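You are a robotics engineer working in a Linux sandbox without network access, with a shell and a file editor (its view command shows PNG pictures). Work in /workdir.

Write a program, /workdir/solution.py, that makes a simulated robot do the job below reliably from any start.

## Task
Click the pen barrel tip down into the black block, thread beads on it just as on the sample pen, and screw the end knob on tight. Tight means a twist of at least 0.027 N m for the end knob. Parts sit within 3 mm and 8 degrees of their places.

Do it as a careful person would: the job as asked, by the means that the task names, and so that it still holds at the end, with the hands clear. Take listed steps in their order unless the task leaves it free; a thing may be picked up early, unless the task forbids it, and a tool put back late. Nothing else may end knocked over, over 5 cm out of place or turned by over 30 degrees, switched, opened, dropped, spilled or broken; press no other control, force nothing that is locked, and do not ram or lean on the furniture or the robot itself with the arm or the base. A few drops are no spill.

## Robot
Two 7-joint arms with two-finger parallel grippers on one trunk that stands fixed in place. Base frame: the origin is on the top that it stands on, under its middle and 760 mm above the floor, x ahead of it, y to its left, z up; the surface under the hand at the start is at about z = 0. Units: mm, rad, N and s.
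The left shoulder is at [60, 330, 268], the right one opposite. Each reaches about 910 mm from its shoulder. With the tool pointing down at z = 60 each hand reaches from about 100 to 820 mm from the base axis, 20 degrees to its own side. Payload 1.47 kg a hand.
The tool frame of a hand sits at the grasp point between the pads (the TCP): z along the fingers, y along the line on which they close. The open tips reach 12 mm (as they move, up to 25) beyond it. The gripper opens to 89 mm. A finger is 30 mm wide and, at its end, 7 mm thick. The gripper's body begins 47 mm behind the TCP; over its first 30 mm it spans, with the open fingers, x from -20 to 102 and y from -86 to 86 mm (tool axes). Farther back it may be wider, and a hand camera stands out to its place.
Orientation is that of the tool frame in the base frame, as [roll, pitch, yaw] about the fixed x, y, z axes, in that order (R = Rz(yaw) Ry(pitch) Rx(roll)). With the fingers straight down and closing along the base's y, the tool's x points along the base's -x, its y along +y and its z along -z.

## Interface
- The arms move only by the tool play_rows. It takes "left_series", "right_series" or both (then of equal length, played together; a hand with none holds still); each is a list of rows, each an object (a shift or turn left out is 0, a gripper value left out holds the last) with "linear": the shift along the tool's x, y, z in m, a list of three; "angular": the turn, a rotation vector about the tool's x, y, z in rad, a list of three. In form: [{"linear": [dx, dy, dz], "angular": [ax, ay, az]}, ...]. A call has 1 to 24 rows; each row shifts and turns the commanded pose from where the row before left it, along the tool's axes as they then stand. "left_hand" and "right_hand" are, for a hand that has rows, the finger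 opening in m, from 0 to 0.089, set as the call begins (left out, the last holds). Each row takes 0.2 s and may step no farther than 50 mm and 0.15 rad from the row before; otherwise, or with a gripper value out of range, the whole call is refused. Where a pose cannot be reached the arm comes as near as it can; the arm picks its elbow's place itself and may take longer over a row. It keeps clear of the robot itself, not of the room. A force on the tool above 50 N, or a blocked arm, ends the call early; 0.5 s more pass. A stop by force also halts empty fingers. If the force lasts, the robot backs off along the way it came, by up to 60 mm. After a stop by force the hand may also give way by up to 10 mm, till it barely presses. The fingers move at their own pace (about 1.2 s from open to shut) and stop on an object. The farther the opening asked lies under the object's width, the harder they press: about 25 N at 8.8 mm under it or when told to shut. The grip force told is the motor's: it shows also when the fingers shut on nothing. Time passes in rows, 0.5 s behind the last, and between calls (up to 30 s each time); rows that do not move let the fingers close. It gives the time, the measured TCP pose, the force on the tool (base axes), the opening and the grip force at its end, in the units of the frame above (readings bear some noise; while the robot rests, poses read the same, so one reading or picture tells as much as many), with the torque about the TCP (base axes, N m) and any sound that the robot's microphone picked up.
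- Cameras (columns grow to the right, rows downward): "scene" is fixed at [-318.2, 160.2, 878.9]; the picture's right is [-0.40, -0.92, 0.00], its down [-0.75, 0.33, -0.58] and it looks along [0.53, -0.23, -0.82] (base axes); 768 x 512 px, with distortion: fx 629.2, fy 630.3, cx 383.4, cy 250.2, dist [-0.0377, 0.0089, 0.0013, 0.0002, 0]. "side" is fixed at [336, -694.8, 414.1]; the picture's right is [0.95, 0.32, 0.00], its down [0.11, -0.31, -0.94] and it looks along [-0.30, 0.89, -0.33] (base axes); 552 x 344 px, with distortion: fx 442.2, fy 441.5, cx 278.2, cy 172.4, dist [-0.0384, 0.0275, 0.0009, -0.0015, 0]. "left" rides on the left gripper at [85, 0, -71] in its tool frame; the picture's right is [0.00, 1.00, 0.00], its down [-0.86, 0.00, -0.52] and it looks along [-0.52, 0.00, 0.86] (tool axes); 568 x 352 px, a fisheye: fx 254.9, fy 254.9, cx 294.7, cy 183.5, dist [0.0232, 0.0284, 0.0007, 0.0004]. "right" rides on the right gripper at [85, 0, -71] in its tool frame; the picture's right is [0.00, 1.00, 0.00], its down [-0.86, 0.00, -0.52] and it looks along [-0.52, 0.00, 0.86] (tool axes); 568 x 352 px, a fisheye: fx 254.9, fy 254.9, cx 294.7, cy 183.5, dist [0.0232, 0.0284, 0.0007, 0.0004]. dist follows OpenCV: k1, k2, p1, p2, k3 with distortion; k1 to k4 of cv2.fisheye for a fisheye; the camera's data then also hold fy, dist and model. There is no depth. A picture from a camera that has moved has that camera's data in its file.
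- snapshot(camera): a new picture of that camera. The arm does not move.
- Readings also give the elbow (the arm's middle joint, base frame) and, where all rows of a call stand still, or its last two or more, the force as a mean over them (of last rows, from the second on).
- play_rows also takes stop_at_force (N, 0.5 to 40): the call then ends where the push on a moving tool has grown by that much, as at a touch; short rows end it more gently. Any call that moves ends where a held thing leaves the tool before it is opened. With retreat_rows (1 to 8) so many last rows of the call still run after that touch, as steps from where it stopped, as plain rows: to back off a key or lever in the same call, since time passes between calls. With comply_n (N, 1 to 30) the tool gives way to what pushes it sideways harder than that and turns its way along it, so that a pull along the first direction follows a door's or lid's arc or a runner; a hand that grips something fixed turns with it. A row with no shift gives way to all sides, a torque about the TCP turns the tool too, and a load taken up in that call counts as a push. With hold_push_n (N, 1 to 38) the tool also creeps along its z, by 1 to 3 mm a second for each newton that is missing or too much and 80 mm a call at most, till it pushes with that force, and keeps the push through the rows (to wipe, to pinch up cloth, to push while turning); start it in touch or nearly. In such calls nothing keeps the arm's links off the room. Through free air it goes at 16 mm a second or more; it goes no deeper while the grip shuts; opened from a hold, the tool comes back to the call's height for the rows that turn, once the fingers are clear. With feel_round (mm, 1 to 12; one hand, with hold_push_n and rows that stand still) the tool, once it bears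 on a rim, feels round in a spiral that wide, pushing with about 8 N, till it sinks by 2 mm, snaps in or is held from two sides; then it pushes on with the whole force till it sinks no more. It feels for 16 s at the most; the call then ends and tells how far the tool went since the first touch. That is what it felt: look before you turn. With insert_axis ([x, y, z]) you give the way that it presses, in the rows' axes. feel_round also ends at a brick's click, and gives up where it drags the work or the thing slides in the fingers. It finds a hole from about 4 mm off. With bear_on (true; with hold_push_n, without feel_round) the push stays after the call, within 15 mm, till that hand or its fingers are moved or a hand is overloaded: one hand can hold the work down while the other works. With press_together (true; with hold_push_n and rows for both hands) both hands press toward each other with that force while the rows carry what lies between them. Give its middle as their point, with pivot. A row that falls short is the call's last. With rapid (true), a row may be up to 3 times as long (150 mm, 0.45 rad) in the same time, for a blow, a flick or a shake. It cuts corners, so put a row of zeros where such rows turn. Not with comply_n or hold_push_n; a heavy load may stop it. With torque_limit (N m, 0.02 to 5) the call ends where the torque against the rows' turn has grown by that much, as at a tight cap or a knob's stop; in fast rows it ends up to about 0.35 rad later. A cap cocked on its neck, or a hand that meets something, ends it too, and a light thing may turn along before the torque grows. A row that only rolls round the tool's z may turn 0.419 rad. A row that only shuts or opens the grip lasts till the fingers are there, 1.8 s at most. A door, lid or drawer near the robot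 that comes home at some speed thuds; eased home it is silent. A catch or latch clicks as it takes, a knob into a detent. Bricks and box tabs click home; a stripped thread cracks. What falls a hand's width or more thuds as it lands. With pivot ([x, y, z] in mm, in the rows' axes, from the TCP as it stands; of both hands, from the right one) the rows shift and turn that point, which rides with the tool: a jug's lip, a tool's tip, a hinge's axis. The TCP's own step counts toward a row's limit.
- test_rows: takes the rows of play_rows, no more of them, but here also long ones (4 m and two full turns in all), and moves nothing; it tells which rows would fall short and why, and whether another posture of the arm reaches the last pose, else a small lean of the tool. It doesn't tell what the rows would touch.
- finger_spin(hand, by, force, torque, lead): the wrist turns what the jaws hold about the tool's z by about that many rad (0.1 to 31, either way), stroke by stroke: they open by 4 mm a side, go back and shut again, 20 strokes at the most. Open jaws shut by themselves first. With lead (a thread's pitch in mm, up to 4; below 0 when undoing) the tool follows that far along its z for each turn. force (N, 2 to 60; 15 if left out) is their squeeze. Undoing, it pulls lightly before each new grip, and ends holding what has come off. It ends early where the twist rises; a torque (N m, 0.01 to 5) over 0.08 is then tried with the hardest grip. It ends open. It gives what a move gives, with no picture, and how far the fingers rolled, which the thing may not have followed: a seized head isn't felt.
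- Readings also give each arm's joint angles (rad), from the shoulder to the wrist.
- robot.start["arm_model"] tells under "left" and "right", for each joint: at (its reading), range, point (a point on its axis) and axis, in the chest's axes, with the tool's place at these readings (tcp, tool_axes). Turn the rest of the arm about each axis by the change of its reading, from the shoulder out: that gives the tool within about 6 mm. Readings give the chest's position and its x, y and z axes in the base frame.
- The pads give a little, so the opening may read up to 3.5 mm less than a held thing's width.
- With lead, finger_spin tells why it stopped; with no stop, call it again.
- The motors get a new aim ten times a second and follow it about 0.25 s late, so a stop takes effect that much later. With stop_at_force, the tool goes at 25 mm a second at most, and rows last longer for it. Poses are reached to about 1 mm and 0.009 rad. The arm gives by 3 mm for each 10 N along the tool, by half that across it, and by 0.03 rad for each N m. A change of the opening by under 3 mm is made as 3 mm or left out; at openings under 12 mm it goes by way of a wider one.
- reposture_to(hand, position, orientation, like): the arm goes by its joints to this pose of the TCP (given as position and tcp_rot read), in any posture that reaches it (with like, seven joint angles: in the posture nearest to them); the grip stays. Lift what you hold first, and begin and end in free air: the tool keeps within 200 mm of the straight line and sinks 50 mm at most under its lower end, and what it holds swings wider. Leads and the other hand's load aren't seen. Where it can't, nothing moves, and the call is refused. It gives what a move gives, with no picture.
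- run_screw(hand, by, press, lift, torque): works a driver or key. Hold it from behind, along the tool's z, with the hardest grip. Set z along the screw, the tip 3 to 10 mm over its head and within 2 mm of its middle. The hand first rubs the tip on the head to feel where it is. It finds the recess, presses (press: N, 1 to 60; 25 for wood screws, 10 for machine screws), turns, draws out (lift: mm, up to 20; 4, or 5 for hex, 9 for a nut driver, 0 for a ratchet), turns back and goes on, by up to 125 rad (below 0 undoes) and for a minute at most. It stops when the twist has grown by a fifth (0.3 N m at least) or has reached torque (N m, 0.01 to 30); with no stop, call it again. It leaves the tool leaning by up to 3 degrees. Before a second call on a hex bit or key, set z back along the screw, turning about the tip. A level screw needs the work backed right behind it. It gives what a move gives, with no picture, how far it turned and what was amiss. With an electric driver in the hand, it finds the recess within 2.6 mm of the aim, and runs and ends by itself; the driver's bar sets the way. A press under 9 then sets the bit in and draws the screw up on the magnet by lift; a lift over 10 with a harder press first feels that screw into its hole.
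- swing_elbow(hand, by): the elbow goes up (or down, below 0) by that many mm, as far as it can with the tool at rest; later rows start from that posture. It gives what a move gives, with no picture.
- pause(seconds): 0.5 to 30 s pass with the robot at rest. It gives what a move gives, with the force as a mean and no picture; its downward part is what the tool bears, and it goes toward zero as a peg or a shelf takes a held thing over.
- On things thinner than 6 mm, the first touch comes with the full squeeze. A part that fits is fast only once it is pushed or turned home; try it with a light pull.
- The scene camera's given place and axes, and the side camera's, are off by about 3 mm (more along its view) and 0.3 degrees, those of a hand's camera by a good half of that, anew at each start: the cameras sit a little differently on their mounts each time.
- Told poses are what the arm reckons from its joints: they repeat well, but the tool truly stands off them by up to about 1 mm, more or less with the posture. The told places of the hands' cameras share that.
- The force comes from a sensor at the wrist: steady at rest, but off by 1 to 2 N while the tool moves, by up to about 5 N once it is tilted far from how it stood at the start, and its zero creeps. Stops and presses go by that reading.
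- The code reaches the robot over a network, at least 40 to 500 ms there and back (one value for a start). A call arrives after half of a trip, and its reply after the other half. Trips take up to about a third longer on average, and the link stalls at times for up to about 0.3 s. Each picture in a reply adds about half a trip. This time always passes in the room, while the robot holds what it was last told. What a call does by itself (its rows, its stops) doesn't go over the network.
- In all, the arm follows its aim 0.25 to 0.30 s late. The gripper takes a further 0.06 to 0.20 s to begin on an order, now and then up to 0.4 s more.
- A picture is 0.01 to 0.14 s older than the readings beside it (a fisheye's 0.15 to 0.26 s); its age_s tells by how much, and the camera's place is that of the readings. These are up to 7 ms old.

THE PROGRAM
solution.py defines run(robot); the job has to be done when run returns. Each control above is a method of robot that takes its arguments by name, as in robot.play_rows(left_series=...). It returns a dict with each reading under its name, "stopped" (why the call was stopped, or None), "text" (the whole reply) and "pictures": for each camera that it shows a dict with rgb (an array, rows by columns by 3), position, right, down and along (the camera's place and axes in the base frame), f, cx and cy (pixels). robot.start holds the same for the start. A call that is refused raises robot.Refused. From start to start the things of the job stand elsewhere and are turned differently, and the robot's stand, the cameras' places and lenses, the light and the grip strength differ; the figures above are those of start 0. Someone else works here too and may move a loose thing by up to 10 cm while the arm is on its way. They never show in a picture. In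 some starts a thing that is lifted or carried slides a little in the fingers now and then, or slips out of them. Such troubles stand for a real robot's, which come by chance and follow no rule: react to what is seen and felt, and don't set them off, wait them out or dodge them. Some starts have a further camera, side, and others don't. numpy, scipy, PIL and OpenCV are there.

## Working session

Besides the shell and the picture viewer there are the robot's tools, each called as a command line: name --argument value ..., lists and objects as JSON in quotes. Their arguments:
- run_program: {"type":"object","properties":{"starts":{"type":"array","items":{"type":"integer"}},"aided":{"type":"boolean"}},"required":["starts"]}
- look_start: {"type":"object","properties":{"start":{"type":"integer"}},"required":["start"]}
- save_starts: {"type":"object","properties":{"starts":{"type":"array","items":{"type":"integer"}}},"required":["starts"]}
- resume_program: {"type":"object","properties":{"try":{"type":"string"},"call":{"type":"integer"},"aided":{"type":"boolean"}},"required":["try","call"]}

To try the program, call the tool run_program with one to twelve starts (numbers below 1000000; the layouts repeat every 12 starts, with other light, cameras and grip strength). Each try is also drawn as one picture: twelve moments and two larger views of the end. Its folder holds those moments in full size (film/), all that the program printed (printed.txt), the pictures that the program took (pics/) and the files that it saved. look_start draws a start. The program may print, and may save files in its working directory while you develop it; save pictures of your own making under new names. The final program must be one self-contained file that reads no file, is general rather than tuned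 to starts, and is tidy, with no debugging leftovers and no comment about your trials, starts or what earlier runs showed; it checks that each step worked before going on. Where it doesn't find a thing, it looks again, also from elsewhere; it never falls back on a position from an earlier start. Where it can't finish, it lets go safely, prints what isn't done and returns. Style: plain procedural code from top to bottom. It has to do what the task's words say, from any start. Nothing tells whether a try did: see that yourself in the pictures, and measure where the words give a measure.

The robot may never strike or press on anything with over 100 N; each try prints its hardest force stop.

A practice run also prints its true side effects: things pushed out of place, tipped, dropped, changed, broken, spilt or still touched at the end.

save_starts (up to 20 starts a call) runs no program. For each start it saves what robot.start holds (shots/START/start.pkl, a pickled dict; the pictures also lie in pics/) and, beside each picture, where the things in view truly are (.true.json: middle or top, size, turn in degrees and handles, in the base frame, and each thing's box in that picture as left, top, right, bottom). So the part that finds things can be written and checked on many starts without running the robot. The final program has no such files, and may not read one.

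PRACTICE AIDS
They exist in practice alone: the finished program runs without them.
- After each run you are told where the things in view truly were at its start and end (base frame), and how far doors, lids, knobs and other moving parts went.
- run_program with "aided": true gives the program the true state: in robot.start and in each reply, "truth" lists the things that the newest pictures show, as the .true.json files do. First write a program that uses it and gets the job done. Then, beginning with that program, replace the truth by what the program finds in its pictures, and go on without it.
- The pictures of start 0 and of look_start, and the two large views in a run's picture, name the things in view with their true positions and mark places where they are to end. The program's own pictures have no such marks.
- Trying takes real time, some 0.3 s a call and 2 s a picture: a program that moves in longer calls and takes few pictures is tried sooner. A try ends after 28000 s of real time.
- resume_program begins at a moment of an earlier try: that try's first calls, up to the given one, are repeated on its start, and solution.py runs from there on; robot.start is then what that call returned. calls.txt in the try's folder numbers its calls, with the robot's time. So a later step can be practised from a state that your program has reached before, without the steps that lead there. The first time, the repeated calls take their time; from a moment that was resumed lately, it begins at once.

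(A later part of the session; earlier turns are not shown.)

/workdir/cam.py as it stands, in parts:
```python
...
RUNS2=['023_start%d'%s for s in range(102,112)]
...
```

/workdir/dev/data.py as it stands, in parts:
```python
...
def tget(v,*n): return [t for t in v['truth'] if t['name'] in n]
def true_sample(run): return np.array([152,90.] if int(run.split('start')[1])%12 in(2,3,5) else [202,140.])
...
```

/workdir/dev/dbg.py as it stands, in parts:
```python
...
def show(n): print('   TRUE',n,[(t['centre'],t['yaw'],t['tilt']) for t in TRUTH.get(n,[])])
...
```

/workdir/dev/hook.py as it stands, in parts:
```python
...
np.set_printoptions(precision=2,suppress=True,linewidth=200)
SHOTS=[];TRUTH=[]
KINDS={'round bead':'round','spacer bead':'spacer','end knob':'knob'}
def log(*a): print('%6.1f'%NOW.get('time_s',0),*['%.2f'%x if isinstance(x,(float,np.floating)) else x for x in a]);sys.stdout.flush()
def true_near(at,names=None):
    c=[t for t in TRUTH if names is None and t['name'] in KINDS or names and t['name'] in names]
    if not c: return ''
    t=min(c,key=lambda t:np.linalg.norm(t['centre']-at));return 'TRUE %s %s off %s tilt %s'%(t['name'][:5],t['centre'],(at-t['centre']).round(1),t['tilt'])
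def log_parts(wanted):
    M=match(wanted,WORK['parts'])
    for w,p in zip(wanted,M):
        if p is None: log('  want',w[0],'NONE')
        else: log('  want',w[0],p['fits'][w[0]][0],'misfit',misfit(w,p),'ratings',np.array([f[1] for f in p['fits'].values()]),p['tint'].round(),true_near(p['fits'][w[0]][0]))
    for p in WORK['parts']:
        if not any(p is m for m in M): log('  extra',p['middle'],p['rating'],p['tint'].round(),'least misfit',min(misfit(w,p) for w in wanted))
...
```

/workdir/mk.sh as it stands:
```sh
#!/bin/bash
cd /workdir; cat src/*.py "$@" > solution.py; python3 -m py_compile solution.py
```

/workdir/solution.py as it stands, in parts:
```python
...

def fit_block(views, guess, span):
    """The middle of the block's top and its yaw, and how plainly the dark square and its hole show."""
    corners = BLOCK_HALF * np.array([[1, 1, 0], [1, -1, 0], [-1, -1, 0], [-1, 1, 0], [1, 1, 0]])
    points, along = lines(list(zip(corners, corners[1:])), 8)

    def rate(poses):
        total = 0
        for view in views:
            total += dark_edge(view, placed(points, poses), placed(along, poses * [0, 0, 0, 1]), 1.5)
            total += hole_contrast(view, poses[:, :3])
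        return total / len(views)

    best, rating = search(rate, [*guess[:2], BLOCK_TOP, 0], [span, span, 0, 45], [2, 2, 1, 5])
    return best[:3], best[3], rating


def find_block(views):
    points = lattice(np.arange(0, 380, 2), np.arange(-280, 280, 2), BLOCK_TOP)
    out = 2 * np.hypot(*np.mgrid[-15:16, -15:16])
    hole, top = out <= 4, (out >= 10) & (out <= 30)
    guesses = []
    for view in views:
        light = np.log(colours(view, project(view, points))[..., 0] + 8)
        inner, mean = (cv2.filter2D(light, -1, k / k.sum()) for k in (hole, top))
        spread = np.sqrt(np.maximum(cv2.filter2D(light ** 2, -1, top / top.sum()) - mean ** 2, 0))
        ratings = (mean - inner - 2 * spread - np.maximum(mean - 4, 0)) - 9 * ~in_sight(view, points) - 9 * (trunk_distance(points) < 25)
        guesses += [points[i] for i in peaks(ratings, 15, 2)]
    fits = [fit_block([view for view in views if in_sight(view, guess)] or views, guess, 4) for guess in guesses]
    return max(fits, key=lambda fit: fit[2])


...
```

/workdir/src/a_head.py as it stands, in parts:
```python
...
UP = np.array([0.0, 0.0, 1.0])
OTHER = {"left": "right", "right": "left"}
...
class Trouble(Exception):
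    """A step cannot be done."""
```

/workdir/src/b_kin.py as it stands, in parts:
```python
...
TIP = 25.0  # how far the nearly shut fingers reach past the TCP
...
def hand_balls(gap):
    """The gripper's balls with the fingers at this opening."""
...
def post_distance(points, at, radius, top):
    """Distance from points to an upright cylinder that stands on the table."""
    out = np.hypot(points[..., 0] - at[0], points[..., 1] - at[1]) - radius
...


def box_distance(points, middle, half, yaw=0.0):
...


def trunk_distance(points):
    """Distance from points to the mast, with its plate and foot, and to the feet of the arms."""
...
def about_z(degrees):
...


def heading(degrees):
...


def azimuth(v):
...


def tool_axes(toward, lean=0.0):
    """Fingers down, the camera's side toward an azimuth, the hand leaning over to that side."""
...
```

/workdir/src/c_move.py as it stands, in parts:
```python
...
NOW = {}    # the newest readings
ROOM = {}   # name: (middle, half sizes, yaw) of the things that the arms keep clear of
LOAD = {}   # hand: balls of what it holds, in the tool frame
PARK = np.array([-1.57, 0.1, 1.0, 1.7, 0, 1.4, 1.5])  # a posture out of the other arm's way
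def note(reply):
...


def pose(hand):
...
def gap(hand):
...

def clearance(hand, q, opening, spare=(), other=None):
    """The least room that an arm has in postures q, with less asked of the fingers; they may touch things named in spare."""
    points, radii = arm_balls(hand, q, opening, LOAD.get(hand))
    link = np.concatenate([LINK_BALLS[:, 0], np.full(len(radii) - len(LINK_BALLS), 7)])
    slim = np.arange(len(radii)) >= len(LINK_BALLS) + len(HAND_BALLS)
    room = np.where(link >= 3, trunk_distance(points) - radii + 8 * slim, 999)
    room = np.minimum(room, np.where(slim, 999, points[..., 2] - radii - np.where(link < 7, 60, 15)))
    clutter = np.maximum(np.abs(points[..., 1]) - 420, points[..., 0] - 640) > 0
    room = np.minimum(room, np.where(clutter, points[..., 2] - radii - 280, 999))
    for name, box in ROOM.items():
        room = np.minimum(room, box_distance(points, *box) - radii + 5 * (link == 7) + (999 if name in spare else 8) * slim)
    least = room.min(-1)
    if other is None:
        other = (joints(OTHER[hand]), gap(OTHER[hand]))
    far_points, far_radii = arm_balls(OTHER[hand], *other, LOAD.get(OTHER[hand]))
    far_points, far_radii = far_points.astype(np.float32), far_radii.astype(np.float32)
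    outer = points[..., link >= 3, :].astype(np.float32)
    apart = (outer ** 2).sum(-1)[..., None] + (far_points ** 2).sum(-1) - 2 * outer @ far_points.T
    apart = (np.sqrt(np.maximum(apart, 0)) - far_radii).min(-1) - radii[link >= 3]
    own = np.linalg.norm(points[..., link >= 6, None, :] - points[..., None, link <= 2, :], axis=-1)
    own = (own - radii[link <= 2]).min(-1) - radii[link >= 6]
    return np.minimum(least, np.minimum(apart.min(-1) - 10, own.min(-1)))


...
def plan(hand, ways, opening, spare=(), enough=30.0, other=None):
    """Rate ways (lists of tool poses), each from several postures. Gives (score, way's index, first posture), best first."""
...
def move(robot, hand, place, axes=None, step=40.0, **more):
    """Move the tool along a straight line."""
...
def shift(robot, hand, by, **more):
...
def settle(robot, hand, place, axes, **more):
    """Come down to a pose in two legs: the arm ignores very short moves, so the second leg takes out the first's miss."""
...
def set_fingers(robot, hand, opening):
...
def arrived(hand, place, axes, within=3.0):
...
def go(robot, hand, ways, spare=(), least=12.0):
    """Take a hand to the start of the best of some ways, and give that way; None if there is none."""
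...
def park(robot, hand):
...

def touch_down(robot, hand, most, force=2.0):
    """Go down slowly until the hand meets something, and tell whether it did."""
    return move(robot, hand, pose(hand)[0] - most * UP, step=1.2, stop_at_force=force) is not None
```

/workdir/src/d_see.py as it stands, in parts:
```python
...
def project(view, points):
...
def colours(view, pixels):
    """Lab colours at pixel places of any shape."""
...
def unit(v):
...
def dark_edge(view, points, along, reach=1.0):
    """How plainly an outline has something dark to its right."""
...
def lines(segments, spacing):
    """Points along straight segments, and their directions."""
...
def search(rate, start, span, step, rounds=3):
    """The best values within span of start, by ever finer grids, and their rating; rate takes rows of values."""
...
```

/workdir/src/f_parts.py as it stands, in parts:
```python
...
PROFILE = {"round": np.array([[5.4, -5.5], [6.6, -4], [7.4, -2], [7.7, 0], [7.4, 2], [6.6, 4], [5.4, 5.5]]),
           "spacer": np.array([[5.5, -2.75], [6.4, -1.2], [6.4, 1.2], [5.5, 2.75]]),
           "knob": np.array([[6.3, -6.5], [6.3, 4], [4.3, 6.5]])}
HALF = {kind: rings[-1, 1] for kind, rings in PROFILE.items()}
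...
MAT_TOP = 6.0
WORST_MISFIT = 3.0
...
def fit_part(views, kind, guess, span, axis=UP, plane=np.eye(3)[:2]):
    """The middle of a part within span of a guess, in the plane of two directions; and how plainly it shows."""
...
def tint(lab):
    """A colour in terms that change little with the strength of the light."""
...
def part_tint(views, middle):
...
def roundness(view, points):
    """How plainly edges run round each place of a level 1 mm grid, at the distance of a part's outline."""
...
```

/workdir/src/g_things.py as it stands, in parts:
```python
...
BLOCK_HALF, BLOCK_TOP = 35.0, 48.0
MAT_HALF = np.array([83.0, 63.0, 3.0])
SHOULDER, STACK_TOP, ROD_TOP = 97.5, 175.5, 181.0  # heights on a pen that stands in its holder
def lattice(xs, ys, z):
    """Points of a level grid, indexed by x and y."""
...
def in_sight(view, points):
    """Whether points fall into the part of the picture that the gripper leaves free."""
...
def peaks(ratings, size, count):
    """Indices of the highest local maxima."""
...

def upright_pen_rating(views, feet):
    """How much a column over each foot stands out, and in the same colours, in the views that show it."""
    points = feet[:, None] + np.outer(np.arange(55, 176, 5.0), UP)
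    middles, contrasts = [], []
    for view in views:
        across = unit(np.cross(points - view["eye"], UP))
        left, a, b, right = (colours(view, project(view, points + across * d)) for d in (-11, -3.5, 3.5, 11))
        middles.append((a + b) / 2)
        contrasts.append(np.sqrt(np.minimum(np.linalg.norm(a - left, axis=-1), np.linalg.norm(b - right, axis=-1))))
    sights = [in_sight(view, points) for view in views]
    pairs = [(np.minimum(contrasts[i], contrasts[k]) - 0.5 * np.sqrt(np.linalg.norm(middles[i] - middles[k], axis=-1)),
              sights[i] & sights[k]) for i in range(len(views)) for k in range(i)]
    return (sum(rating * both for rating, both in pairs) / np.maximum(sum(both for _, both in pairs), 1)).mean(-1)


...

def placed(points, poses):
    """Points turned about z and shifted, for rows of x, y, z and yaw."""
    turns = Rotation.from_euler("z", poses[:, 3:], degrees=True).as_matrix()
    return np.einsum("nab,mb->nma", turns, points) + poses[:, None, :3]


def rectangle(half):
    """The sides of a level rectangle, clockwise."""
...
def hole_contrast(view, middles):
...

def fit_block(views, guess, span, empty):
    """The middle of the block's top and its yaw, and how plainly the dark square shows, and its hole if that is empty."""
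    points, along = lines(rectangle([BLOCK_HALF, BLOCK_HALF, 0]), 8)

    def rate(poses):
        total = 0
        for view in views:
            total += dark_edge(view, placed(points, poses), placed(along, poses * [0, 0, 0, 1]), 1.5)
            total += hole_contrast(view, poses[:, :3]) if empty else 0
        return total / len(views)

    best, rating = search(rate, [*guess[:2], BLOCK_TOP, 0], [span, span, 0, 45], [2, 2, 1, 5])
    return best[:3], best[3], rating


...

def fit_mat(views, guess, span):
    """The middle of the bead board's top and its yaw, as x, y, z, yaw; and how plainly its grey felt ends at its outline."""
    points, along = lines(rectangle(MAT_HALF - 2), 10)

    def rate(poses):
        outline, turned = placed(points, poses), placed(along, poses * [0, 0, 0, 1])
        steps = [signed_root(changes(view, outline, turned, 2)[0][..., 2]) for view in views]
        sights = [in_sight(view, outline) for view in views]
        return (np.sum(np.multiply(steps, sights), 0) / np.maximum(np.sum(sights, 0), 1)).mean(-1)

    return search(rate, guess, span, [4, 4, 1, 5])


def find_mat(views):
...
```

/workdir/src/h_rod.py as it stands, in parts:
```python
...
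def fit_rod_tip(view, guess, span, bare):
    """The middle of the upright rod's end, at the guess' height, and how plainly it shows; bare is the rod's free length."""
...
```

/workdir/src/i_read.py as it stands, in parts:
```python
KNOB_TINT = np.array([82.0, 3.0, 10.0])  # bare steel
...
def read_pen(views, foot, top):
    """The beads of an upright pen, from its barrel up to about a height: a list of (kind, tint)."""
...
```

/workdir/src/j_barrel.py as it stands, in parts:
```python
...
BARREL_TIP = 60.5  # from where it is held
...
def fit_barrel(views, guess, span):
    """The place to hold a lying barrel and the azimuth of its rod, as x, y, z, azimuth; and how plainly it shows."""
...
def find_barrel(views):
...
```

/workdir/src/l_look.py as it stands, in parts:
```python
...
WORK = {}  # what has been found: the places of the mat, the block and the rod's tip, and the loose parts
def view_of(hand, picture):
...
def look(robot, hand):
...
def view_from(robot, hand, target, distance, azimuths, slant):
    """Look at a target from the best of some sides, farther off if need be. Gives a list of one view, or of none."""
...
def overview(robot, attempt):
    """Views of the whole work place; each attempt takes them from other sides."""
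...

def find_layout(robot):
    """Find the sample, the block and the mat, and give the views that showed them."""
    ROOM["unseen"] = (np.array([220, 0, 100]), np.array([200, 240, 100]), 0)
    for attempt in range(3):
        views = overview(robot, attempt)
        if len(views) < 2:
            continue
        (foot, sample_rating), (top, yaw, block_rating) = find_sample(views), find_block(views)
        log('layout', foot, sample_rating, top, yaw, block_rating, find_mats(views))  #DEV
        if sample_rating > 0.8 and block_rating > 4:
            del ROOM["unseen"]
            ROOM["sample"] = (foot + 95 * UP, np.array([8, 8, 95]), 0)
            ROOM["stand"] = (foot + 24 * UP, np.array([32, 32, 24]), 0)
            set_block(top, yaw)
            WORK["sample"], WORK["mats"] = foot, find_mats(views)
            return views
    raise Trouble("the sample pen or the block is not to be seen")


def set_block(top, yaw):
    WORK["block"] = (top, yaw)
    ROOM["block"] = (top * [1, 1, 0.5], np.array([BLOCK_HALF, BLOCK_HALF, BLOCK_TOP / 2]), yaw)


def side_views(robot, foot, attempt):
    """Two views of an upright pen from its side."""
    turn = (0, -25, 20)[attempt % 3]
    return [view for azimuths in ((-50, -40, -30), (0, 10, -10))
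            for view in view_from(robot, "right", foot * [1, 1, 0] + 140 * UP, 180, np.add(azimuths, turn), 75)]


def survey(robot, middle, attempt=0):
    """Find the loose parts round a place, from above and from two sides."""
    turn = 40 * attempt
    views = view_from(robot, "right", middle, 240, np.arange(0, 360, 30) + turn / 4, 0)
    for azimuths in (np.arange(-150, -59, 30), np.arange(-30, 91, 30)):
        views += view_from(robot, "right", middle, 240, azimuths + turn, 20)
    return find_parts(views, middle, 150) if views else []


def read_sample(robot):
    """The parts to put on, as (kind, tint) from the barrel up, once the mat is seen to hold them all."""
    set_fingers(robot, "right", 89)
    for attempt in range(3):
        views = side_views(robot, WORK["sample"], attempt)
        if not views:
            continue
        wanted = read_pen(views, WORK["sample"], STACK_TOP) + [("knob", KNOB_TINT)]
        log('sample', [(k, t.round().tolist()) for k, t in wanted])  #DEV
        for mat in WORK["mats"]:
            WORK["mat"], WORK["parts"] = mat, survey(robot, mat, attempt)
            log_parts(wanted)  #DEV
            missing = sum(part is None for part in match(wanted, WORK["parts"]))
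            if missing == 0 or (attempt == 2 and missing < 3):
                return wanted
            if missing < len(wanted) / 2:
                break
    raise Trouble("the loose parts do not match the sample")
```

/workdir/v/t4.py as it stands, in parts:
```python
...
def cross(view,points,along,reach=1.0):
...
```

```bash
cd /workdir; python3 - <<'E'
s=open('src/g_things.py').read()
a=s.index('def fit_block');b=s.index('def fit_mat')
s=s[:a]+'''def fit_block(views, guess, span):
    """The middle of the block's top and its yaw, and how plainly the dark square and its hole show."""
    points, along = lines(rectangle([BLOCK_HALF, BLOCK_HALF, 0]), 8)

    def rate(poses):
        outline, turned = placed(points, poses), placed(along, poses * [0, 0, 0, 1])
        square = np.mean([dark_edge(view, outline, turned, 1.5) for view in views], 0)
        hole = np.mean([hole_contrast(view, poses[:, :3]) for view in views], 0)
        return square + np.maximum(np.minimum(hole, 2 * square), 0)

    best, rating = search(rate, [*guess[:2], BLOCK_TOP, 0], [span, span, 0, 45], [2, 2, 1, 5])
    return best[:3], best[3], rating


def find_block(views):
    points = lattice(np.arange(0, 380, 2), np.arange(-280, 280, 2), BLOCK_TOP)
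    out = 2 * np.hypot(*np.mgrid[-15:16, -15:16])
    hole, top = out <= 4, (out >= 10) & (out <= 30)
    guesses = []
    for view in views:
        light = np.log(colours(view, project(view, points))[..., 0] + 8)
        inner, mean = (cv2.filter2D(light, -1, k / k.sum()) for k in (hole, top))
        spread = np.sqrt(np.maximum(cv2.filter2D(light ** 2, -1, top / top.sum()) - mean ** 2, 0))
        ratings = mean - inner - 2 * spread - np.maximum(mean - 4, 0)
        guesses += [points[i] for i in peaks(ratings - 9 * (~in_sight(view, points) | (trunk_distance(points) < 25)), 15, 3)]
    fits = [fit_block([view for view in views if in_sight(view, guess)] or views, guess, 4) for guess in guesses]
    return max(fits, key=lambda fit: fit[2])


'''+s[b:]
a=s.index('def upright_pen_rating');b=s.index('def placed')
s=s[:a]+'''def upright_pen_rating(views, feet, top):
    """How much a column over each foot stands out, and in the same colours, in the views that show it."""
    points = feet[:, None] + np.outer(np.linspace(55, top - 2, 24), UP)
    middles, contrasts = [], []
    for view in views:
        across = unit(np.cross(points - view["eye"], UP))
        left, a, b, right = (colours(view, project(view, points + across * d)) for d in (-11, -3.5, 3.5, 11))
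        middles.append((a + b) / 2)
        contrasts.append(np.sqrt(np.minimum(np.linalg.norm(a - left, axis=-1), np.linalg.norm(b - right, axis=-1))))
    sights = [in_sight(view, points) for view in views]
    pairs = [(np.minimum(contrasts[i], contrasts[k]) - 0.5 * np.sqrt(np.linalg.norm(middles[i] - middles[k], axis=-1)),
              sights[i] & sights[k]) for i in range(len(views)) for k in range(i)]
    return (sum(rating * both for rating, both in pairs) / np.maximum(sum(both for _, both in pairs), 1)).mean(-1)


def find_upright_pen(views, top, apart_from=(0, 0, 0)):
    """The foot of an upright pen that is thick up to a height, and how plainly it shows."""
    feet = lattice(np.arange(-20, 400, 4), np.arange(-280, 280, 4), 0).reshape(-1, 3)
    feet = feet[(trunk_distance(feet + 100 * UP) > 30) & (np.linalg.norm(feet - apart_from, axis=1) > 50)]
    ratings = np.concatenate([upright_pen_rating(views, feet[k:k + 2000], top) for k in range(0, len(feet), 2000)])
    foot = feet[ratings.argmax()]
    offset, rating = search(lambda x: upright_pen_rating(views, foot + x @ np.eye(3)[:2], top), [0, 0], 4, 1, 1)
    return foot + [*offset, 0], rating


'''+s[b:]
open('src/g_things.py','w').write(s)

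s=open('src/c_move.py').read()
s=s.replace('''def clearance(''','''def force(hand):
    return np.array(NOW[hand + "_force"], float)


def clearance(''')
s=s.replace('''def touch_down(robot, hand, most, force=2.0):
    """Go down slowly until the hand meets something, and tell whether it did."""
    return move(robot, hand, pose(hand)[0] - most * UP, step=1.2, stop_at_force=force) is not None
''','''def touch_down(robot, hand, most, push=2.0):
    """Go down slowly until the hand meets something, and tell whether it did."""
    return shift(robot, hand, -most * UP, step=1.2, stop_at_force=push) is not None


def open_fingers(robot, hand, opening):
    set_fingers(robot, hand, opening)
    LOAD.pop(hand, None)


def holds(hand):
    """Whether the hand still has what it took."""
    if gap(hand) < 4:
        LOAD.pop(hand, None)
    return hand in LOAD
''')
open('src/c_move.py','w').write(s)
E
cat > src/k_loose.py <<'E'
def examine(views, guess, span, floor):
    """A loose part near a guess: its best fit as each kind, its foot and its tint."""
    fits = {kind: fit_part(views, kind, np.array([*guess[:2], floor + HALF[kind]]), span) for kind in PROFILE}
    middle, rating = max(fits.values(), key=lambda fit: fit[1])
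    return {"fits": fits, "foot": np.array([*middle[:2], floor]), "rating": rating, "tint": part_tint(views, middle)}


def floor_under(points, mat):
    """The height of the mat or of the table under points."""
    return np.where(box_distance(points * [1, 1, 0] + 3 * UP, mat[:3] - 3 * UP, MAT_HALF, mat[3]) < 0, MAT_TOP, 0)


def find_parts(views, middle, half, mat):
    """The loose parts within half of a place, in x and y."""
    ratings = 0
    for height in (3, 7):
        points = lattice(middle[0] + np.arange(-half, half), middle[1] + np.arange(-half, half), height)
        points[..., 2] += floor_under(points, mat)
        sights = [in_sight(view, points) for view in views]
        ratings = np.maximum(ratings, sum(roundness(view, points) * s for view, s in zip(views, sights)) / np.maximum(sum(sights), 1))
    ratings *= np.min([trunk_distance(points)] + [box_distance(points, *box) for box in ROOM.values()], 0) > 4
    parts = [examine([view for view, s in zip(views, sights) if s[i]] or views, points[i], 3, floor_under(points[i], mat))
             for i in peaks(ratings, 13, 20) if ratings[i] > 0.45]
    return [part for part in parts if part["rating"] > 0.7]


def misfit(wanted, part):
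    """How badly a part matches a wanted (kind, tint)."""
    kind, colour = wanted
    rating = part["fits"][kind][1]
    return np.linalg.norm(colour - part["tint"]) / 20 + 1.5 * (part["rating"] - rating) + 2 * max(1.4 - rating, 0)


def match(wanted, parts):
    """For each wanted (kind, tint) the part that is to be it, or None."""
    costs = np.full((len(wanted), len(parts) + len(wanted)), WORST_MISFIT)
    costs[:, :len(parts)] = [[misfit(one, part) for part in parts] for one in wanted]
    return [parts[k] if k < len(parts) else None for k in linear_sum_assignment(costs)[1]]


E
python3 - <<'E'
s=open('/workdir/src/l_look.py').read()
a=s.index('def find_layout')
s=s[:a]+'''def set_block(top, yaw):
    WORK["block"] = (top, yaw)
    ROOM["block"] = (top * [1, 1, 0.5], np.array([BLOCK_HALF, BLOCK_HALF, BLOCK_TOP / 2]), yaw)


def find_layout(robot):
    """Find the sample, the block, the mat and the barrel."""
    ROOM["unseen"] = (np.array([220, 0, 100]), np.array([200, 240, 100]), 0)
    for attempt in range(3):
        views = overview(robot, attempt)
        if len(views) < 2:
            continue
        foot, sample_rating = find_upright_pen(views, STACK_TOP)
        top, yaw, block_rating = find_block(views)
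        mat, mat_rating = find_mat(views)
        log('layout', foot, sample_rating, top, yaw, block_rating, mat, mat_rating)  #DEV
        if sample_rating > 1.5 and block_rating > 3.5 and mat_rating > 2.4:
            del ROOM["unseen"]
            ROOM["sample"] = (foot + 95 * UP, np.array([8, 8, 95]), 0)
            ROOM["stand"] = (foot + 24 * UP, np.array([32, 32, 24]), 0)
            set_block(top, yaw)
            WORK.update(sample=foot, mat=mat, barrel=find_barrel(views))
            return
    raise Trouble("the sample pen, the block or the mat is not to be seen")


def side_views(robot, foot, attempt):
    """Two views of an upright pen from its side."""
    turn = (0, -25, 20)[attempt % 3]
    return [view for azimuths in ((-50, -40, -30), (0, 10, -10))
            for view in view_from(robot, "right", foot * [1, 1, 0] + 140 * UP, 180, np.add(azimuths, turn), 75)]


def survey(robot, attempt):
    """Find the mat anew, and the loose parts on it and round it, from above and from two sides."""
    middle, turn = WORK["mat"][:3], 40 * attempt
    views = view_from(robot, "right", middle, 240, np.arange(0, 360, 30) + turn / 4, 0)
    for azimuths in (np.arange(-150, -59, 30), np.arange(-30, 91, 30)):
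        views += view_from(robot, "right", middle, 240, azimuths + turn, 20)
    if not views:
        raise Trouble("the hand cannot get over the mat")
    mat, rating = max(fit_mat(views, WORK["mat"], [8, 8, 0, 5]), find_mat(views), key=lambda fit: fit[1])
    log('mat', mat, rating)  #DEV
    if rating > 2.4:
        WORK["mat"] = mat
    WORK["parts"] = find_parts(views, WORK["mat"], 140, WORK["mat"])


def read_sample(robot):
    """The parts to put on, as (kind, tint) from the barrel up, once the mat is seen to hold them all."""
    for attempt in range(3):
        views = side_views(robot, WORK["sample"], attempt)
        if not views:
            continue
        wanted = read_pen(views, WORK["sample"], STACK_TOP) + [("knob", KNOB_TINT)]
        log('sample', ' '.join('%s%d,%d,%d' % (k[0], *t) for k, t in wanted))  #DEV
        survey(robot, attempt)
        log_parts(wanted)  #DEV
        missing = sum(part is None for part in match(wanted, WORK["parts"]))
        if missing == 0 or (attempt == 2 and missing < 3):
            return wanted
    raise Trouble("the loose parts do not match the sample")


'''
open('/workdir/src/l_look.py','w').write(s)
E
cat > src/m_seat.py <<'E'
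# ---------------------------------------------------------------- clicking the barrel into the block

BARREL_OPEN = 25.0
SEAT_DEPTH = 38.0


def barrel_grip(barrel, lean):
    """The tool pose that takes a lying barrel, the camera toward its rod, and where in the tool frame it is then held."""
    lowest = max(barrel[2] - 10.7, 0.8)
    beyond = (barrel[2] - lowest - 15 * np.sin(np.radians(lean))) / np.cos(np.radians(lean))
    axes, held = tool_axes(barrel[3], lean), np.array([0, 0, TIP - beyond])
    return barrel[:3] - axes @ held, axes, held


def barrel_way(robot, barrel):
    """Bring a hand high over the barrel. Gives the hand and its lean."""
    leans = (15, 25, 35, 5) if barrel[2] > 12 else (8, 0, 14)
    choices = []
    for hand in ("left", "right"):
        for lean in leans:
            place, axes, _ = barrel_grip(barrel, lean)
            way = [(place + 240 * UP, axes), (place, axes)]
            for score, _, _ in plan(hand, [way], BARREL_OPEN, enough=22, other=(PARK, 89))[:1]:
                choices.append((min(score, 15) - 0.01 * len(choices), hand, lean, way))
    log('barrel choices', [(round(c[0]), c[1], c[2]) for c in choices])  #DEV
    for score, hand, lean, way in sorted(choices, key=lambda choice: -choice[0])[:3]:
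        park(robot, OTHER[hand])
        open_fingers(robot, hand, BARREL_OPEN)
        if go(robot, hand, [way], least=-2):
            return hand, lean
    raise Trouble("no hand gets at the barrel")


def pick_up_barrel(robot, barrel):
    """Look closely at the barrel and take it. Gives the hand, its lean and the held point; None if that fails."""
    hand, lean = barrel_way(robot, barrel)
    high = pose(hand)
    views = [look(robot, hand)]
    move(robot, hand, barrel_grip(barrel, lean)[0] + 70 * UP)
    views.append(look(robot, hand))
    found, rating = max((fit_barrel(views, [*barrel[:2], height, barrel[3]], [10, 10, 0, 6]) for height in (6, 19.5)),
                        key=lambda fit: fit[1])
    log('barrel near', found, rating, true_near(found[:3] + 25 * heading(found[3]), ['pen barrel']))  #DEV
    if rating > 3 and found[2] == barrel[2]:
        place, axes, held = barrel_grip(found, lean)
        settle(robot, hand, place + 15 * UP, axes)
        if touch_down(robot, hand, 15, 3):
            shift(robot, hand, 3 * UP)
            shift(robot, hand, -2 * UP)
        if arrived(hand, place, axes, within=4):
            set_fingers(robot, hand, 0)
            if 10 < gap(hand) < 15:
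                along = np.arange(-55, 110, 9.0)
                LOAD[hand] = np.c_[held + np.outer(along, heading(found[3]) @ axes), np.where(along < 30, 7, 4)]
            else:
                open_fingers(robot, hand, BARREL_OPEN)
    move(robot, hand, pose(hand)[0] * [1, 1, 0] + high[0] * UP)
    log('barrel held', holds(hand), gap(hand))  #DEV
    WORK["barrel"] = (found, rating if found[2] != barrel[2] else 0)
    return (hand, lean, held) if holds(hand) else None


def locate_block(robot, hand):
    """Look at the block from straight above; if it is gone, look for it from higher up."""
    distance = 220
    for attempt in range(5):
        views = view_from(robot, hand, WORK["block"][0], distance, np.arange(0, 360, 30) + 7 * attempt, 0)
        top, yaw, rating = find_block(views) if views else (None, 0, 0)
        log('block', top, yaw, rating, true_near(top, ['steel pen block']) if views else '')  #DEV
        if rating > 5:
            close = distance == 220 and np.linalg.norm(top - WORK["block"][0]) < 30
            set_block(top, yaw)
            if close:
                return
        distance = 220 if rating > 5 else distance + 60
    raise Trouble("the block is not to be seen")


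def feed_barrel(robot, hand, mouth):
    """Feed the barrel down from the tool's height mouth, giving way sideways, till it clicks or jams. Gives which, and the depth."""
    rest = force(hand)
    NOW.pop("heard", None)
    for _ in range(25):
        push, depth = force(hand) - rest, mouth - pose(hand)[0][2]
        if "snap" in NOW.get("heard", "") or (depth > SEAT_DEPTH - 3 and push[2] > 22):
            return True, depth
        if (depth < SEAT_DEPTH - 10 and push[2] > 7) or push[2] > 25 or depth > SEAT_DEPTH + 12 or not holds(hand):
            break
        if shift(robot, hand, push * [0.15, 0.15, 0] - 3 * UP):
            break
    log('jam', depth, push)  #DEV
    return False, depth


def stand_barrel(robot, hand, lean, held):
    """Turn the barrel tip down, its flats in line with those of the hole, and click it in. Tells whether that worked."""
    top, yaw = WORK["block"]
    ways = []
    for toward in yaw + np.arange(0, 360, 60):
        axes = tool_axes(toward, lean - 90)
        place = top + BARREL_TIP * UP - axes @ held
        ways.append([(place + 200 * UP, axes), (place + 30 * UP, axes), (place - SEAT_DEPTH * UP, axes)])
    way = go(robot, hand, ways, spare=("block",), least=8)
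    if not way or not holds(hand):
        return False
    (place, axes), clicked = way[1], False
    settle(robot, hand, place, axes)
    view = look(robot, hand)
    offset, rating = search(lambda x: hole_contrast(view, top + x @ np.eye(3)[:2]), [0, 0], 6, 1)
    log('hole', offset, rating, 'gap', gap(hand))  #DEV
    if rating > 3 and holds(hand):
        move(robot, hand, place + [*offset / 2, -26], axes)
        for twist in (0, 20, -40, 50, -60):
            if twist:
                turned = about_z(twist) @ pose(hand)[1]
                shift(robot, hand, 4 * UP)
                move(robot, hand, pose(hand)[0] + (pose(hand)[1] - turned) @ held, turned)
            clicked, depth = feed_barrel(robot, hand, place[2] - 30)
            log('feed', clicked, depth, force(hand))  #DEV
            if clicked or depth < 10 or not holds(hand):
                break
    if clicked:
        shift(robot, hand, -4 * UP, stop_at_force=14)
        open_fingers(robot, hand, 30)
    if not holds(hand):
        open_fingers(robot, hand, 30)
        shift(robot, hand, -60 * unit(pose(hand)[1][:, 2] * [1, 1, 0]))
    shift(robot, hand, (way[0][0][2] - pose(hand)[0][2]) * UP)
    return clicked


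def seat_barrel(robot):
    for attempt in range(6):
        barrel, rating = WORK["barrel"]
        log('barrel', barrel, rating)  #DEV
        grip = pick_up_barrel(robot, barrel) if rating > 2.9 else None
        for _ in range(3):
            if grip and holds(grip[0]):
                locate_block(robot, grip[0])
                if stand_barrel(robot, *grip):
                    set_pen(WORK["block"][0] * [1, 1, 0] + ROD_TOP * UP)
                    return
        if LOAD:
            break
        if WORK["barrel"][1] <= 2.9:
            WORK["barrel"] = find_barrel(overview(robot, attempt))
    raise Trouble("the barrel does not go into the block")


E
cat > src/n_pick.py <<'E'
# ---------------------------------------------------------------- picking up the small parts

PART_OPEN = 23.0
GAPS = {"round": (14.0, 17.0), "spacer": (11.0, 13.9), "knob": (11.0, 13.9)}
# Grips, as the hand's lean and the tool x at which the part stands between the finger tips.
UPRIGHT_GRIPS = {"round": [(0, 3), (0, -9), (0, 9)], "spacer": [(0, 3), (0, -8), (0, 8)], "knob": [(0, 0)]}
LEANING_GRIPS = [(0, -9), (12, 11), (20, 11.5), (28, 12.5), (-20, -11.5), (-35, -12.5), (-45, -13)]


def way_down(foot, toward, lean, ahead):
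    """Poses high over a standing part, near it, and round it with the finger tips on its floor."""
    axes = tool_axes(toward, lean)
    place = foot + (15 - abs(ahead)) * abs(axes[2, 0]) * UP - axes @ [ahead, 0, TIP]
    aside = lean * heading(toward)
    return [(place + 250 * UP + 2 * aside, axes), (place + 25 * UP + 0.6 * aside, axes), (place, axes)]


def finger_room(place, axes, others):
    """The room between the fingers, open or shut on a part, and the other parts."""
    balls = np.vstack([hand_balls(PART_OPEN), hand_balls(12)])
    points = place + balls[:, :3] @ axes.T
    return min([(post_distance(points, other["foot"], 8, other["foot"][2] + 13) - balls[:, 3]).min() for other in others] + [99])


def ways_down(foot, grip, others, turn=0.0):
    ways = [way_down(foot, toward + turn, *grip) for toward in np.arange(0, 360, 15)]
    return [way for way in ways if finger_room(*way[-1], others) > 2.5]


def free_spots(near, kind, others):
    """A few free places on the mat, the nearest first, where an upright right hand can take a part."""
    mat = WORK["mat"]
    spots = lattice(*(np.linspace(15 - half, half - 15, 9) for half in MAT_HALF[:2]), 0).reshape(-1, 3) @ about_z(mat[3]).T + mat[:3]
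    found = []
    for spot in sorted(spots, key=lambda spot: np.linalg.norm(spot - near)):
        if all(np.linalg.norm(spot - other) > 24 for other in [part["foot"] for part in others] + found + [near]):
            ways = ways_down(spot, UPRIGHT_GRIPS[kind][0], others)
            if ways and any(score > 20 for score, _, _ in plan("right", ways, PART_OPEN, other=(PARK, 89))):
                found.append(spot)
                if len(found) == 3:
                    break
    return found


def grip_part(robot, hand, way, wanted, part, trusting):
    """From the start of a way down, look at a part again and shut the fingers on it.

    Gives where in the tool frame it is held; or None, with the hand back up."""
    kind = wanted[0]
    foot = part["fits"][kind][0] - HALF[kind] * UP
    move(robot, hand, *way[1])
    if arrived(hand, *way[1]):
        seen = examine([look(robot, hand)], foot, 5, foot[2])
        middle, rating = seen["fits"][kind]
        log('near', kind, middle - foot - HALF[kind] * UP, np.array([f[1] for f in seen['fits'].values()]), seen['tint'].round(), 'misfit', misfit(wanted, seen), true_near(middle))  #DEV
        if misfit(wanted, seen) < WORST_MISFIT + trusting and (rating > 0.95 or trusting):
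            offset = (middle - foot) * [1, 1, 0] * (rating > 0.95)
            place, axes = way[2][0] + offset, way[2][1]
            settle(robot, hand, place + 4 * UP, axes)
            if touch_down(robot, hand, 9) and arrived(hand, place, axes, within=3.5):
                floor = (pose(hand)[0] - place) * UP
                shift(robot, hand, 3 * UP)
                shift(robot, hand, -2 * UP)
                set_fingers(robot, hand, 0)
                held = (foot + offset + floor + HALF[kind] * UP - pose(hand)[0]) @ axes * [1, 0, 1]
                log('grip', gap(hand), held, 'floor', floor[2])  #DEV
                if GAPS[kind][0] < gap(hand) < GAPS[kind][1]:
                    LOAD[hand] = np.array([[*held, HALF[kind]]])
                    return held
                open_fingers(robot, hand, PART_OPEN)
            else: log('no floor', pose(hand)[0] - place)  #DEV
        move(robot, hand, *way[1])
    else: log('short', pose(hand)[0] - way[1][0])  #DEV
    move(robot, hand, *way[0])
    return None


def set_down(robot, hand, way):
    """From near the end of a way down, stand what is held on the floor there, and go up."""
    place, axes = way[2]
    move(robot, hand, place + 6 * UP, axes)
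    touch_down(robot, hand, 12)
    shift(robot, hand, 3 * UP)
    shift(robot, hand, -2.5 * UP)
    open_fingers(robot, hand, PART_OPEN)
    move(robot, hand, *way[1])
    move(robot, hand, *way[0])


def bring_out(robot, wanted, part, others, least, attempt):
    """Move a part that an upright right hand cannot get at to a free place. Tells whether a hand tried to."""
    foot = part["fits"][wanted[0]][0] - HALF[wanted[0]] * UP
    spots = free_spots(foot, wanted[0], others)
    for hand in ("right", "left"):
        for grip in LEANING_GRIPS:
            picks = ways_down(foot, grip, others, 5 * attempt)
            good = {which for score, which, _ in plan(hand, picks, PART_OPEN, other=(PARK, 89)) if score >= least} if picks else []
            ways = []
            for pick in [picks[which] for which in good]:
                for spot in spots:
                    put = [(place + spot - foot, axes) for place, axes in pick]
                    if finger_room(*put[-1], others) > 2.5:
                        ways.append(pick + [(place + 20 * UP, axes) for place, axes in (pick[-1], put[-1])] + put[::-1])
            if ways and any(score >= least for score, _, _ in plan(hand, ways, PART_OPEN, other=(PARK, 89))):
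                log('bring out', hand, grip, foot, spots)  #DEV
                park(robot, OTHER[hand])
                open_fingers(robot, hand, PART_OPEN)
                way = go(robot, hand, ways, least=least)
                if way and grip_part(robot, hand, way, wanted, part, attempt > 0) is not None:
                    off = (pose(hand)[0] - way[2][0]) * [1, 1, 0]
                    move(robot, hand, way[3][0] + off)
                    move(robot, hand, *way[4])
                    set_down(robot, hand, way[:4:-1])
                park(robot, "left")
                return True
    return False


def fetch(robot, still_wanted):
    """Take the first of the parts that are still wanted in an upright right hand and lift it. Gives where it is held."""
    wanted = still_wanted[0]
    kind = wanted[0]
    for attempt in range(7):
        open_fingers(robot, "right", PART_OPEN)
        if attempt or not WORK["parts"]:
            survey(robot, attempt)
            log_parts(still_wanted)  #DEV
        part = match(still_wanted, WORK["parts"])[0]
        if part is None:
            continue
        others = [other for other in WORK["parts"] if other is not part]
        foot = part["fits"][kind][0] - HALF[kind] * UP
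        log('fetch', kind, foot, 'attempt', attempt)  #DEV
        for least in (17, 9):
            way = None
            for grip in UPRIGHT_GRIPS[kind]:
                ways = ways_down(foot, grip, others, 5 * attempt)
                way = way or (ways and go(robot, "right", ways, least=least))
            if way or bring_out(robot, wanted, part, others, least, attempt):
                break
        held = grip_part(robot, "right", way, wanted, part, attempt > 0) if way else None
        if held is not None:
            shift(robot, "right", 25 * UP)
            move(robot, "right", *way[0])
            if holds("right"):
                WORK["parts"] = others
                return held
    raise Trouble(f"the next part ({kind}) cannot be found or taken")


E
cat > src/o_thread.py <<'E'
# ---------------------------------------------------------------- threading the beads and screwing the knob on

STANDOFF = 18.0  # from the rod's end up to a held part, while both are looked at


def set_pen(tip):
    WORK["tip"] = tip
    ROOM["pen"] = (tip * [1, 1, 0.5], np.array([8, 8, tip[2] / 2]), 0)


def go_over_rod(robot, point):
    """Stand a point of the upright right hand at the standoff over the rod's end."""
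    for azimuths in ([0], [-30, -15, 15, 30], np.arange(45, 316, 15)):
        poses = [(WORK["tip"] + STANDOFF * UP - tool_axes(toward) @ point, tool_axes(toward)) for toward in azimuths]
        ways = [[(place + rise * UP, axes) for rise in (40, 0, -STANDOFF - 30)] for place, axes in poses]
        way = go(robot, "right", ways, spare=("pen",))
        if way:
            settle(robot, "right", *way[1])
            return
    raise Trouble("the hand cannot get over the rod")


def find_pen_again(robot, level, attempt):
    views = overview(robot, attempt)
    foot, rating = find_upright_pen(views, level, WORK["sample"]) if len(views) > 1 else (None, 0)
    log('pen again', foot, rating)  #DEV
    if rating > 1.5:
        set_block(*fit_block(views, foot, 0)[:2])
        set_pen(foot + WORK["tip"] * UP)


def feel_rod(robot):
    """Touch the rod's end with the shut fingers: that proves the barrel is home and gives the height to work from."""
    park(robot, "left")
    for attempt in range(3):
        set_fingers(robot, "right", 0)
        go_over_rod(robot, [0, 0, TIP])
        shift(robot, "right", (8 - STANDOFF) * UP)
        touched = touch_down(robot, "right", 14)
        height = pose("right")[0][2] - TIP + 0.6
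        shift(robot, "right", 50 * UP)
        log('rod', touched, height)  #DEV
        if touched and abs(height - ROD_TOP) < 4:
            set_pen(WORK["tip"] * [1, 1, 0] + height * UP)
            return
        find_pen_again(robot, SHOULDER, attempt)
    raise Trouble("the barrel does not stand home in the block")


def aim(robot, kind, held, level, span):
    """From one picture, the middle of the held part and the rod's end; None for the rod if it is not there."""
    view = look(robot, "right")
    place, axes = pose("right")
    middle, part_rating = fit_part([view], kind, place + axes @ held, [7, 1.2], plane=axes.T[:2])
    tip, rod_rating = fit_rod_tip(view, WORK["tip"], span, ROD_TOP - level)
    log('aim', kind, (middle - place) @ axes, part_rating, true_near(middle), 'tip', tip - WORK["tip"], rod_rating)  #DEV
    if kind == "knob":
        top, top_rating = fit_part([view], "round", WORK["tip"] - (ROD_TOP - level + HALF["round"]) * UP, span)
        log('top bead', top - WORK["tip"], top_rating, 'tips', np.mean(TIPS, 0) - WORK["tip"], np.std(TIPS, 0))  #DEV
        tip, rod_rating = top * [1, 1, 0] + WORK["tip"] * UP, top_rating
    else: TIPS.append(tip)  #DEV
    return middle, tip if rod_rating > 0.9 else None


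def bring_to_rod(robot, kind, held, level, nudge):
    """Bring the held part to just over the rod's end. Tells whether it is there."""
    for attempt in range(3):
        go_over_rod(robot, held + [0, 0, HALF[kind]])
        if not holds("right"):
            return False
        middle, tip = aim(robot, kind, held, level, 4)
        if tip is not None:
            set_pen(tip)
            held[:] = (middle - pose("right")[0]) @ pose("right")[1]
            shift(robot, "right", tip + (HALF[kind] + 2.5) * UP - middle + [*nudge, 0])
            return holds("right")
        shift(robot, "right", 40 * UP)
        find_pen_again(robot, level, attempt)
    raise Trouble("the rod is not to be seen")


NUDGES = [(0, 0), (0, 0), (1.3, 0), (-1.3, 0), (0, 1.3), (0, -1.3)]


def thread_bead(robot, wanted, held, level):
    """Slide the held bead onto the rod and let it go; level is where it is to rest. Tells whether it is on."""
    kind = wanted[0]
    deepest = min(30, ROD_TOP - level - 1.5)
    for nudge in NUDGES:
        if not bring_to_rod(robot, kind, held, level, nudge):
            return False
        start = pose("right")[0]
        touch_down(robot, "right", 2.5 + 8, 2.5)
        if start[2] - pose("right")[0][2] > 2.5 + 4:
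            move(robot, "right", start - (2.5 + deepest) * UP, step=4, stop_at_force=4)
        depth = start[2] - pose("right")[0][2] - 2.5
        log('thread', kind, 'depth', depth, 'of', deepest, gap("right"))  #DEV
        if depth > 6 and holds("right"):
            open_fingers(robot, "right", PART_OPEN)
        move(robot, "right", start + 40 * UP)
        if not holds("right"):
            return bead_is_on(robot, wanted, level)
    raise Trouble("a bead does not go onto the rod")


def bead_is_on(robot, wanted, level):
    kind = wanted[0]
    view = look(robot, "right")
    middle, rating = fit_part([view], kind, WORK["tip"] - (ROD_TOP - level - HALF[kind]) * UP, 1.5)
    log('on?', kind, rating, part_tint([view], middle).round(), wanted[1].round(), true_near(middle))  #DEV
    return True


def screw_knob(robot, held, level):
    """Start the held knob on the rod's thread and turn it tight. Tells whether it is."""
    if not bring_to_rod(robot, "knob", held, level, (0, 0)):
        return False
    touch_down(robot, "right", 8, 2.5)
    look(robot, "right")
    log('knob down', pose("right")[0], true_near(pose("right")[0] + pose("right")[1] @ held))  #DEV
    place = pose("right")[0] + pose("right")[1] @ (held * [1, 1, 0])
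    for k in range(12):
        reply = note(robot.finger_spin(hand="right", by=6, lead=0.5, torque=0.04, force=15))
        log('spin', reply["fingers rolled"], reply["stopped"], pose("right")[0] - place, azimuth(pose("right")[1][:, 0]), NOW["right_moment"])  #DEV
        if reply["stopped"]:
            break
        place = place - 0.5 * UP
        settle(robot, "right", place, tool_axes(azimuth(pose("right")[1][:, 0])))
    shift(robot, "right", 50 * UP)
    LOAD.clear()
    look(robot, "right")
    log('knob end', true_near(place - 21 * UP))  #DEV
    return True


def run(robot):
    note(robot.start)
    for hand in OTHER:
        view_of(hand, robot.start["pictures"][hand])
    try:
        find_layout(robot)
        wanted = read_sample(robot)
        seat_barrel(robot)
        feel_rod(robot)
        level = SHOULDER
        for k, (kind, _) in enumerate(wanted):
            for attempt in range(4):
                held = fetch(robot, wanted[k:])
                if screw_knob(robot, held, level) if kind == "knob" else thread_bead(robot, wanted[k], held, level):
                    break
                WORK["parts"] = []
            else:
                raise Trouble("a part keeps getting lost")
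            level += 2 * HALF[kind]
        park(robot, "right")
    except Trouble as trouble:
        print("Not done:", trouble)


E
sed -i 's/^SHOTS=\[\];TRUTH=\[\]/SHOTS=[];TRUTH=[];TIPS=[]/; s/p\[.middle.\],p\[.rating.\]/p["foot"],p["rating"]/' dev/hook.py
cat > v/t.py <<'E'
exec(open('/workdir/dev/data.py').read())
for run in RUNS2:
    V=views(run,lambda t:t in('block','barup'))
    b=[t for v in V for t in tget(v,'steel pen block')][-1]
    out=[]
    for v in V:
        c=np.r_[b['centre'][:2],48]
        top,yaw,r=find_block([v])
        out.append('%s %d %s %.0f %.1f'%(v['tag'],in_sight(v,c),(top-c)[:2].round(1),(yaw-b['yaw']+45)%90-45,r))
    print(run[-3:],' | '.join(out))
for run in ('025_start120','025_start122'):
    V=views(run,lambda t:t=='overview');print(find_block(V),find_upright_pen(V,175.5),find_upright_pen(V,97.5),find_upright_pen(V,97.5,np.r_[true_sample(run),0]))
E
python3 v/t.py; ./mk.sh dev/hook.py
```

```text
102 block 1 [-0.2 -0.2] -0 7.7 | barup 1 [ 1.  -0.8] -0 5.7
103 block 1 [-0.2 -1.2] 1 8.7 | barup 0 [-96.  128.8] -30 3.5
104 block 1 [-0.5 -0.5] 1 7.8 | barup 0 [-94.5 139.5] -12 5.6
105 block 1 [-0.5 -2. ] 0 7.4 | barup 1 [ 0.8 -1.5] -0 6.1
106 block 1 [ 0.  -1.2] 1 8.3 | barup 0 [-44.2 105.2] -24 3.7
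107 block 1 [-0.5 -1. ] -0 7.3 | barup 0 [-127.5  184.5] -13 5.3
108 block 1 [-1.2 -0.8] -1 7.1 | barup 0 [ -30.8 -284.5] 13 2.9
109 block 1 [ 0.8 -0.8] 0 7.9 | barup 1 [ 0.5 -0.2] -4 6.5
110 block 1 [ 0.2 -0.8] -1 8.7 | barup 1 [-85.5 206.8] -44 4.9
111 block 1 [-0.8  0.2] 0 6.9 | barup 1 [1.5 1.8] 0 4.7
(array([164.25,   1.75,  48.  ]), np.float64(-10.625), np.float32(4.0665216)) (array([201. , 141.5,   0. ]), np.float64(3.2328081859482665)) (array([201.5, 143. ,   0. ]), np.float64(3.102757765187157)) (array([387.,  92.,   0.]), np.float64(1.5700815220673878))
(array([ 95.5, -76.5,  48. ]), np.float64(-3.75), np.float32(4.2266083)) (array([152.5,  89.5,   0. ]), np.float64(2.9251495947440467)) (array([153. ,  91.5,   0. ]), np.float64(2.992035236623552)) (array([358.,  49.,   0.]), np.float64(2.2193868905305862))
```

```bash
cd /workdir; python3 - <<'E'
s=open('src/m_seat.py').read()
a=s.index('def locate_block');b=s.index('def feed_barrel')
s=s[:a]+'''def locate_block(robot, hand):
    """Look at the block from straight above; if it is gone, look for it from higher up."""
    guess = WORK["block"][0]
    for attempt, distance in enumerate((220, 340) * 3 + (220,)):
        views = view_from(robot, hand, guess, distance, np.arange(0, 360, 30) + 7 * attempt, 0)
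        top, yaw, rating = find_block(views) if views else (None, 0, 0)
        log('block', top, yaw, rating, true_near(top, ['steel pen block']) if views else '')  #DEV
        if rating > 6 and distance == 220 and np.linalg.norm(top - guess) < 30:
            set_block(top, yaw)
            return
        if rating > (6 if distance == 220 else 3.5):
            guess = top
    raise Trouble("the block is not to be seen")


'''+s[b:]
open('src/m_seat.py','w').write(s)
E
./mk.sh dev/hook.py
```

```text
(no output)
```

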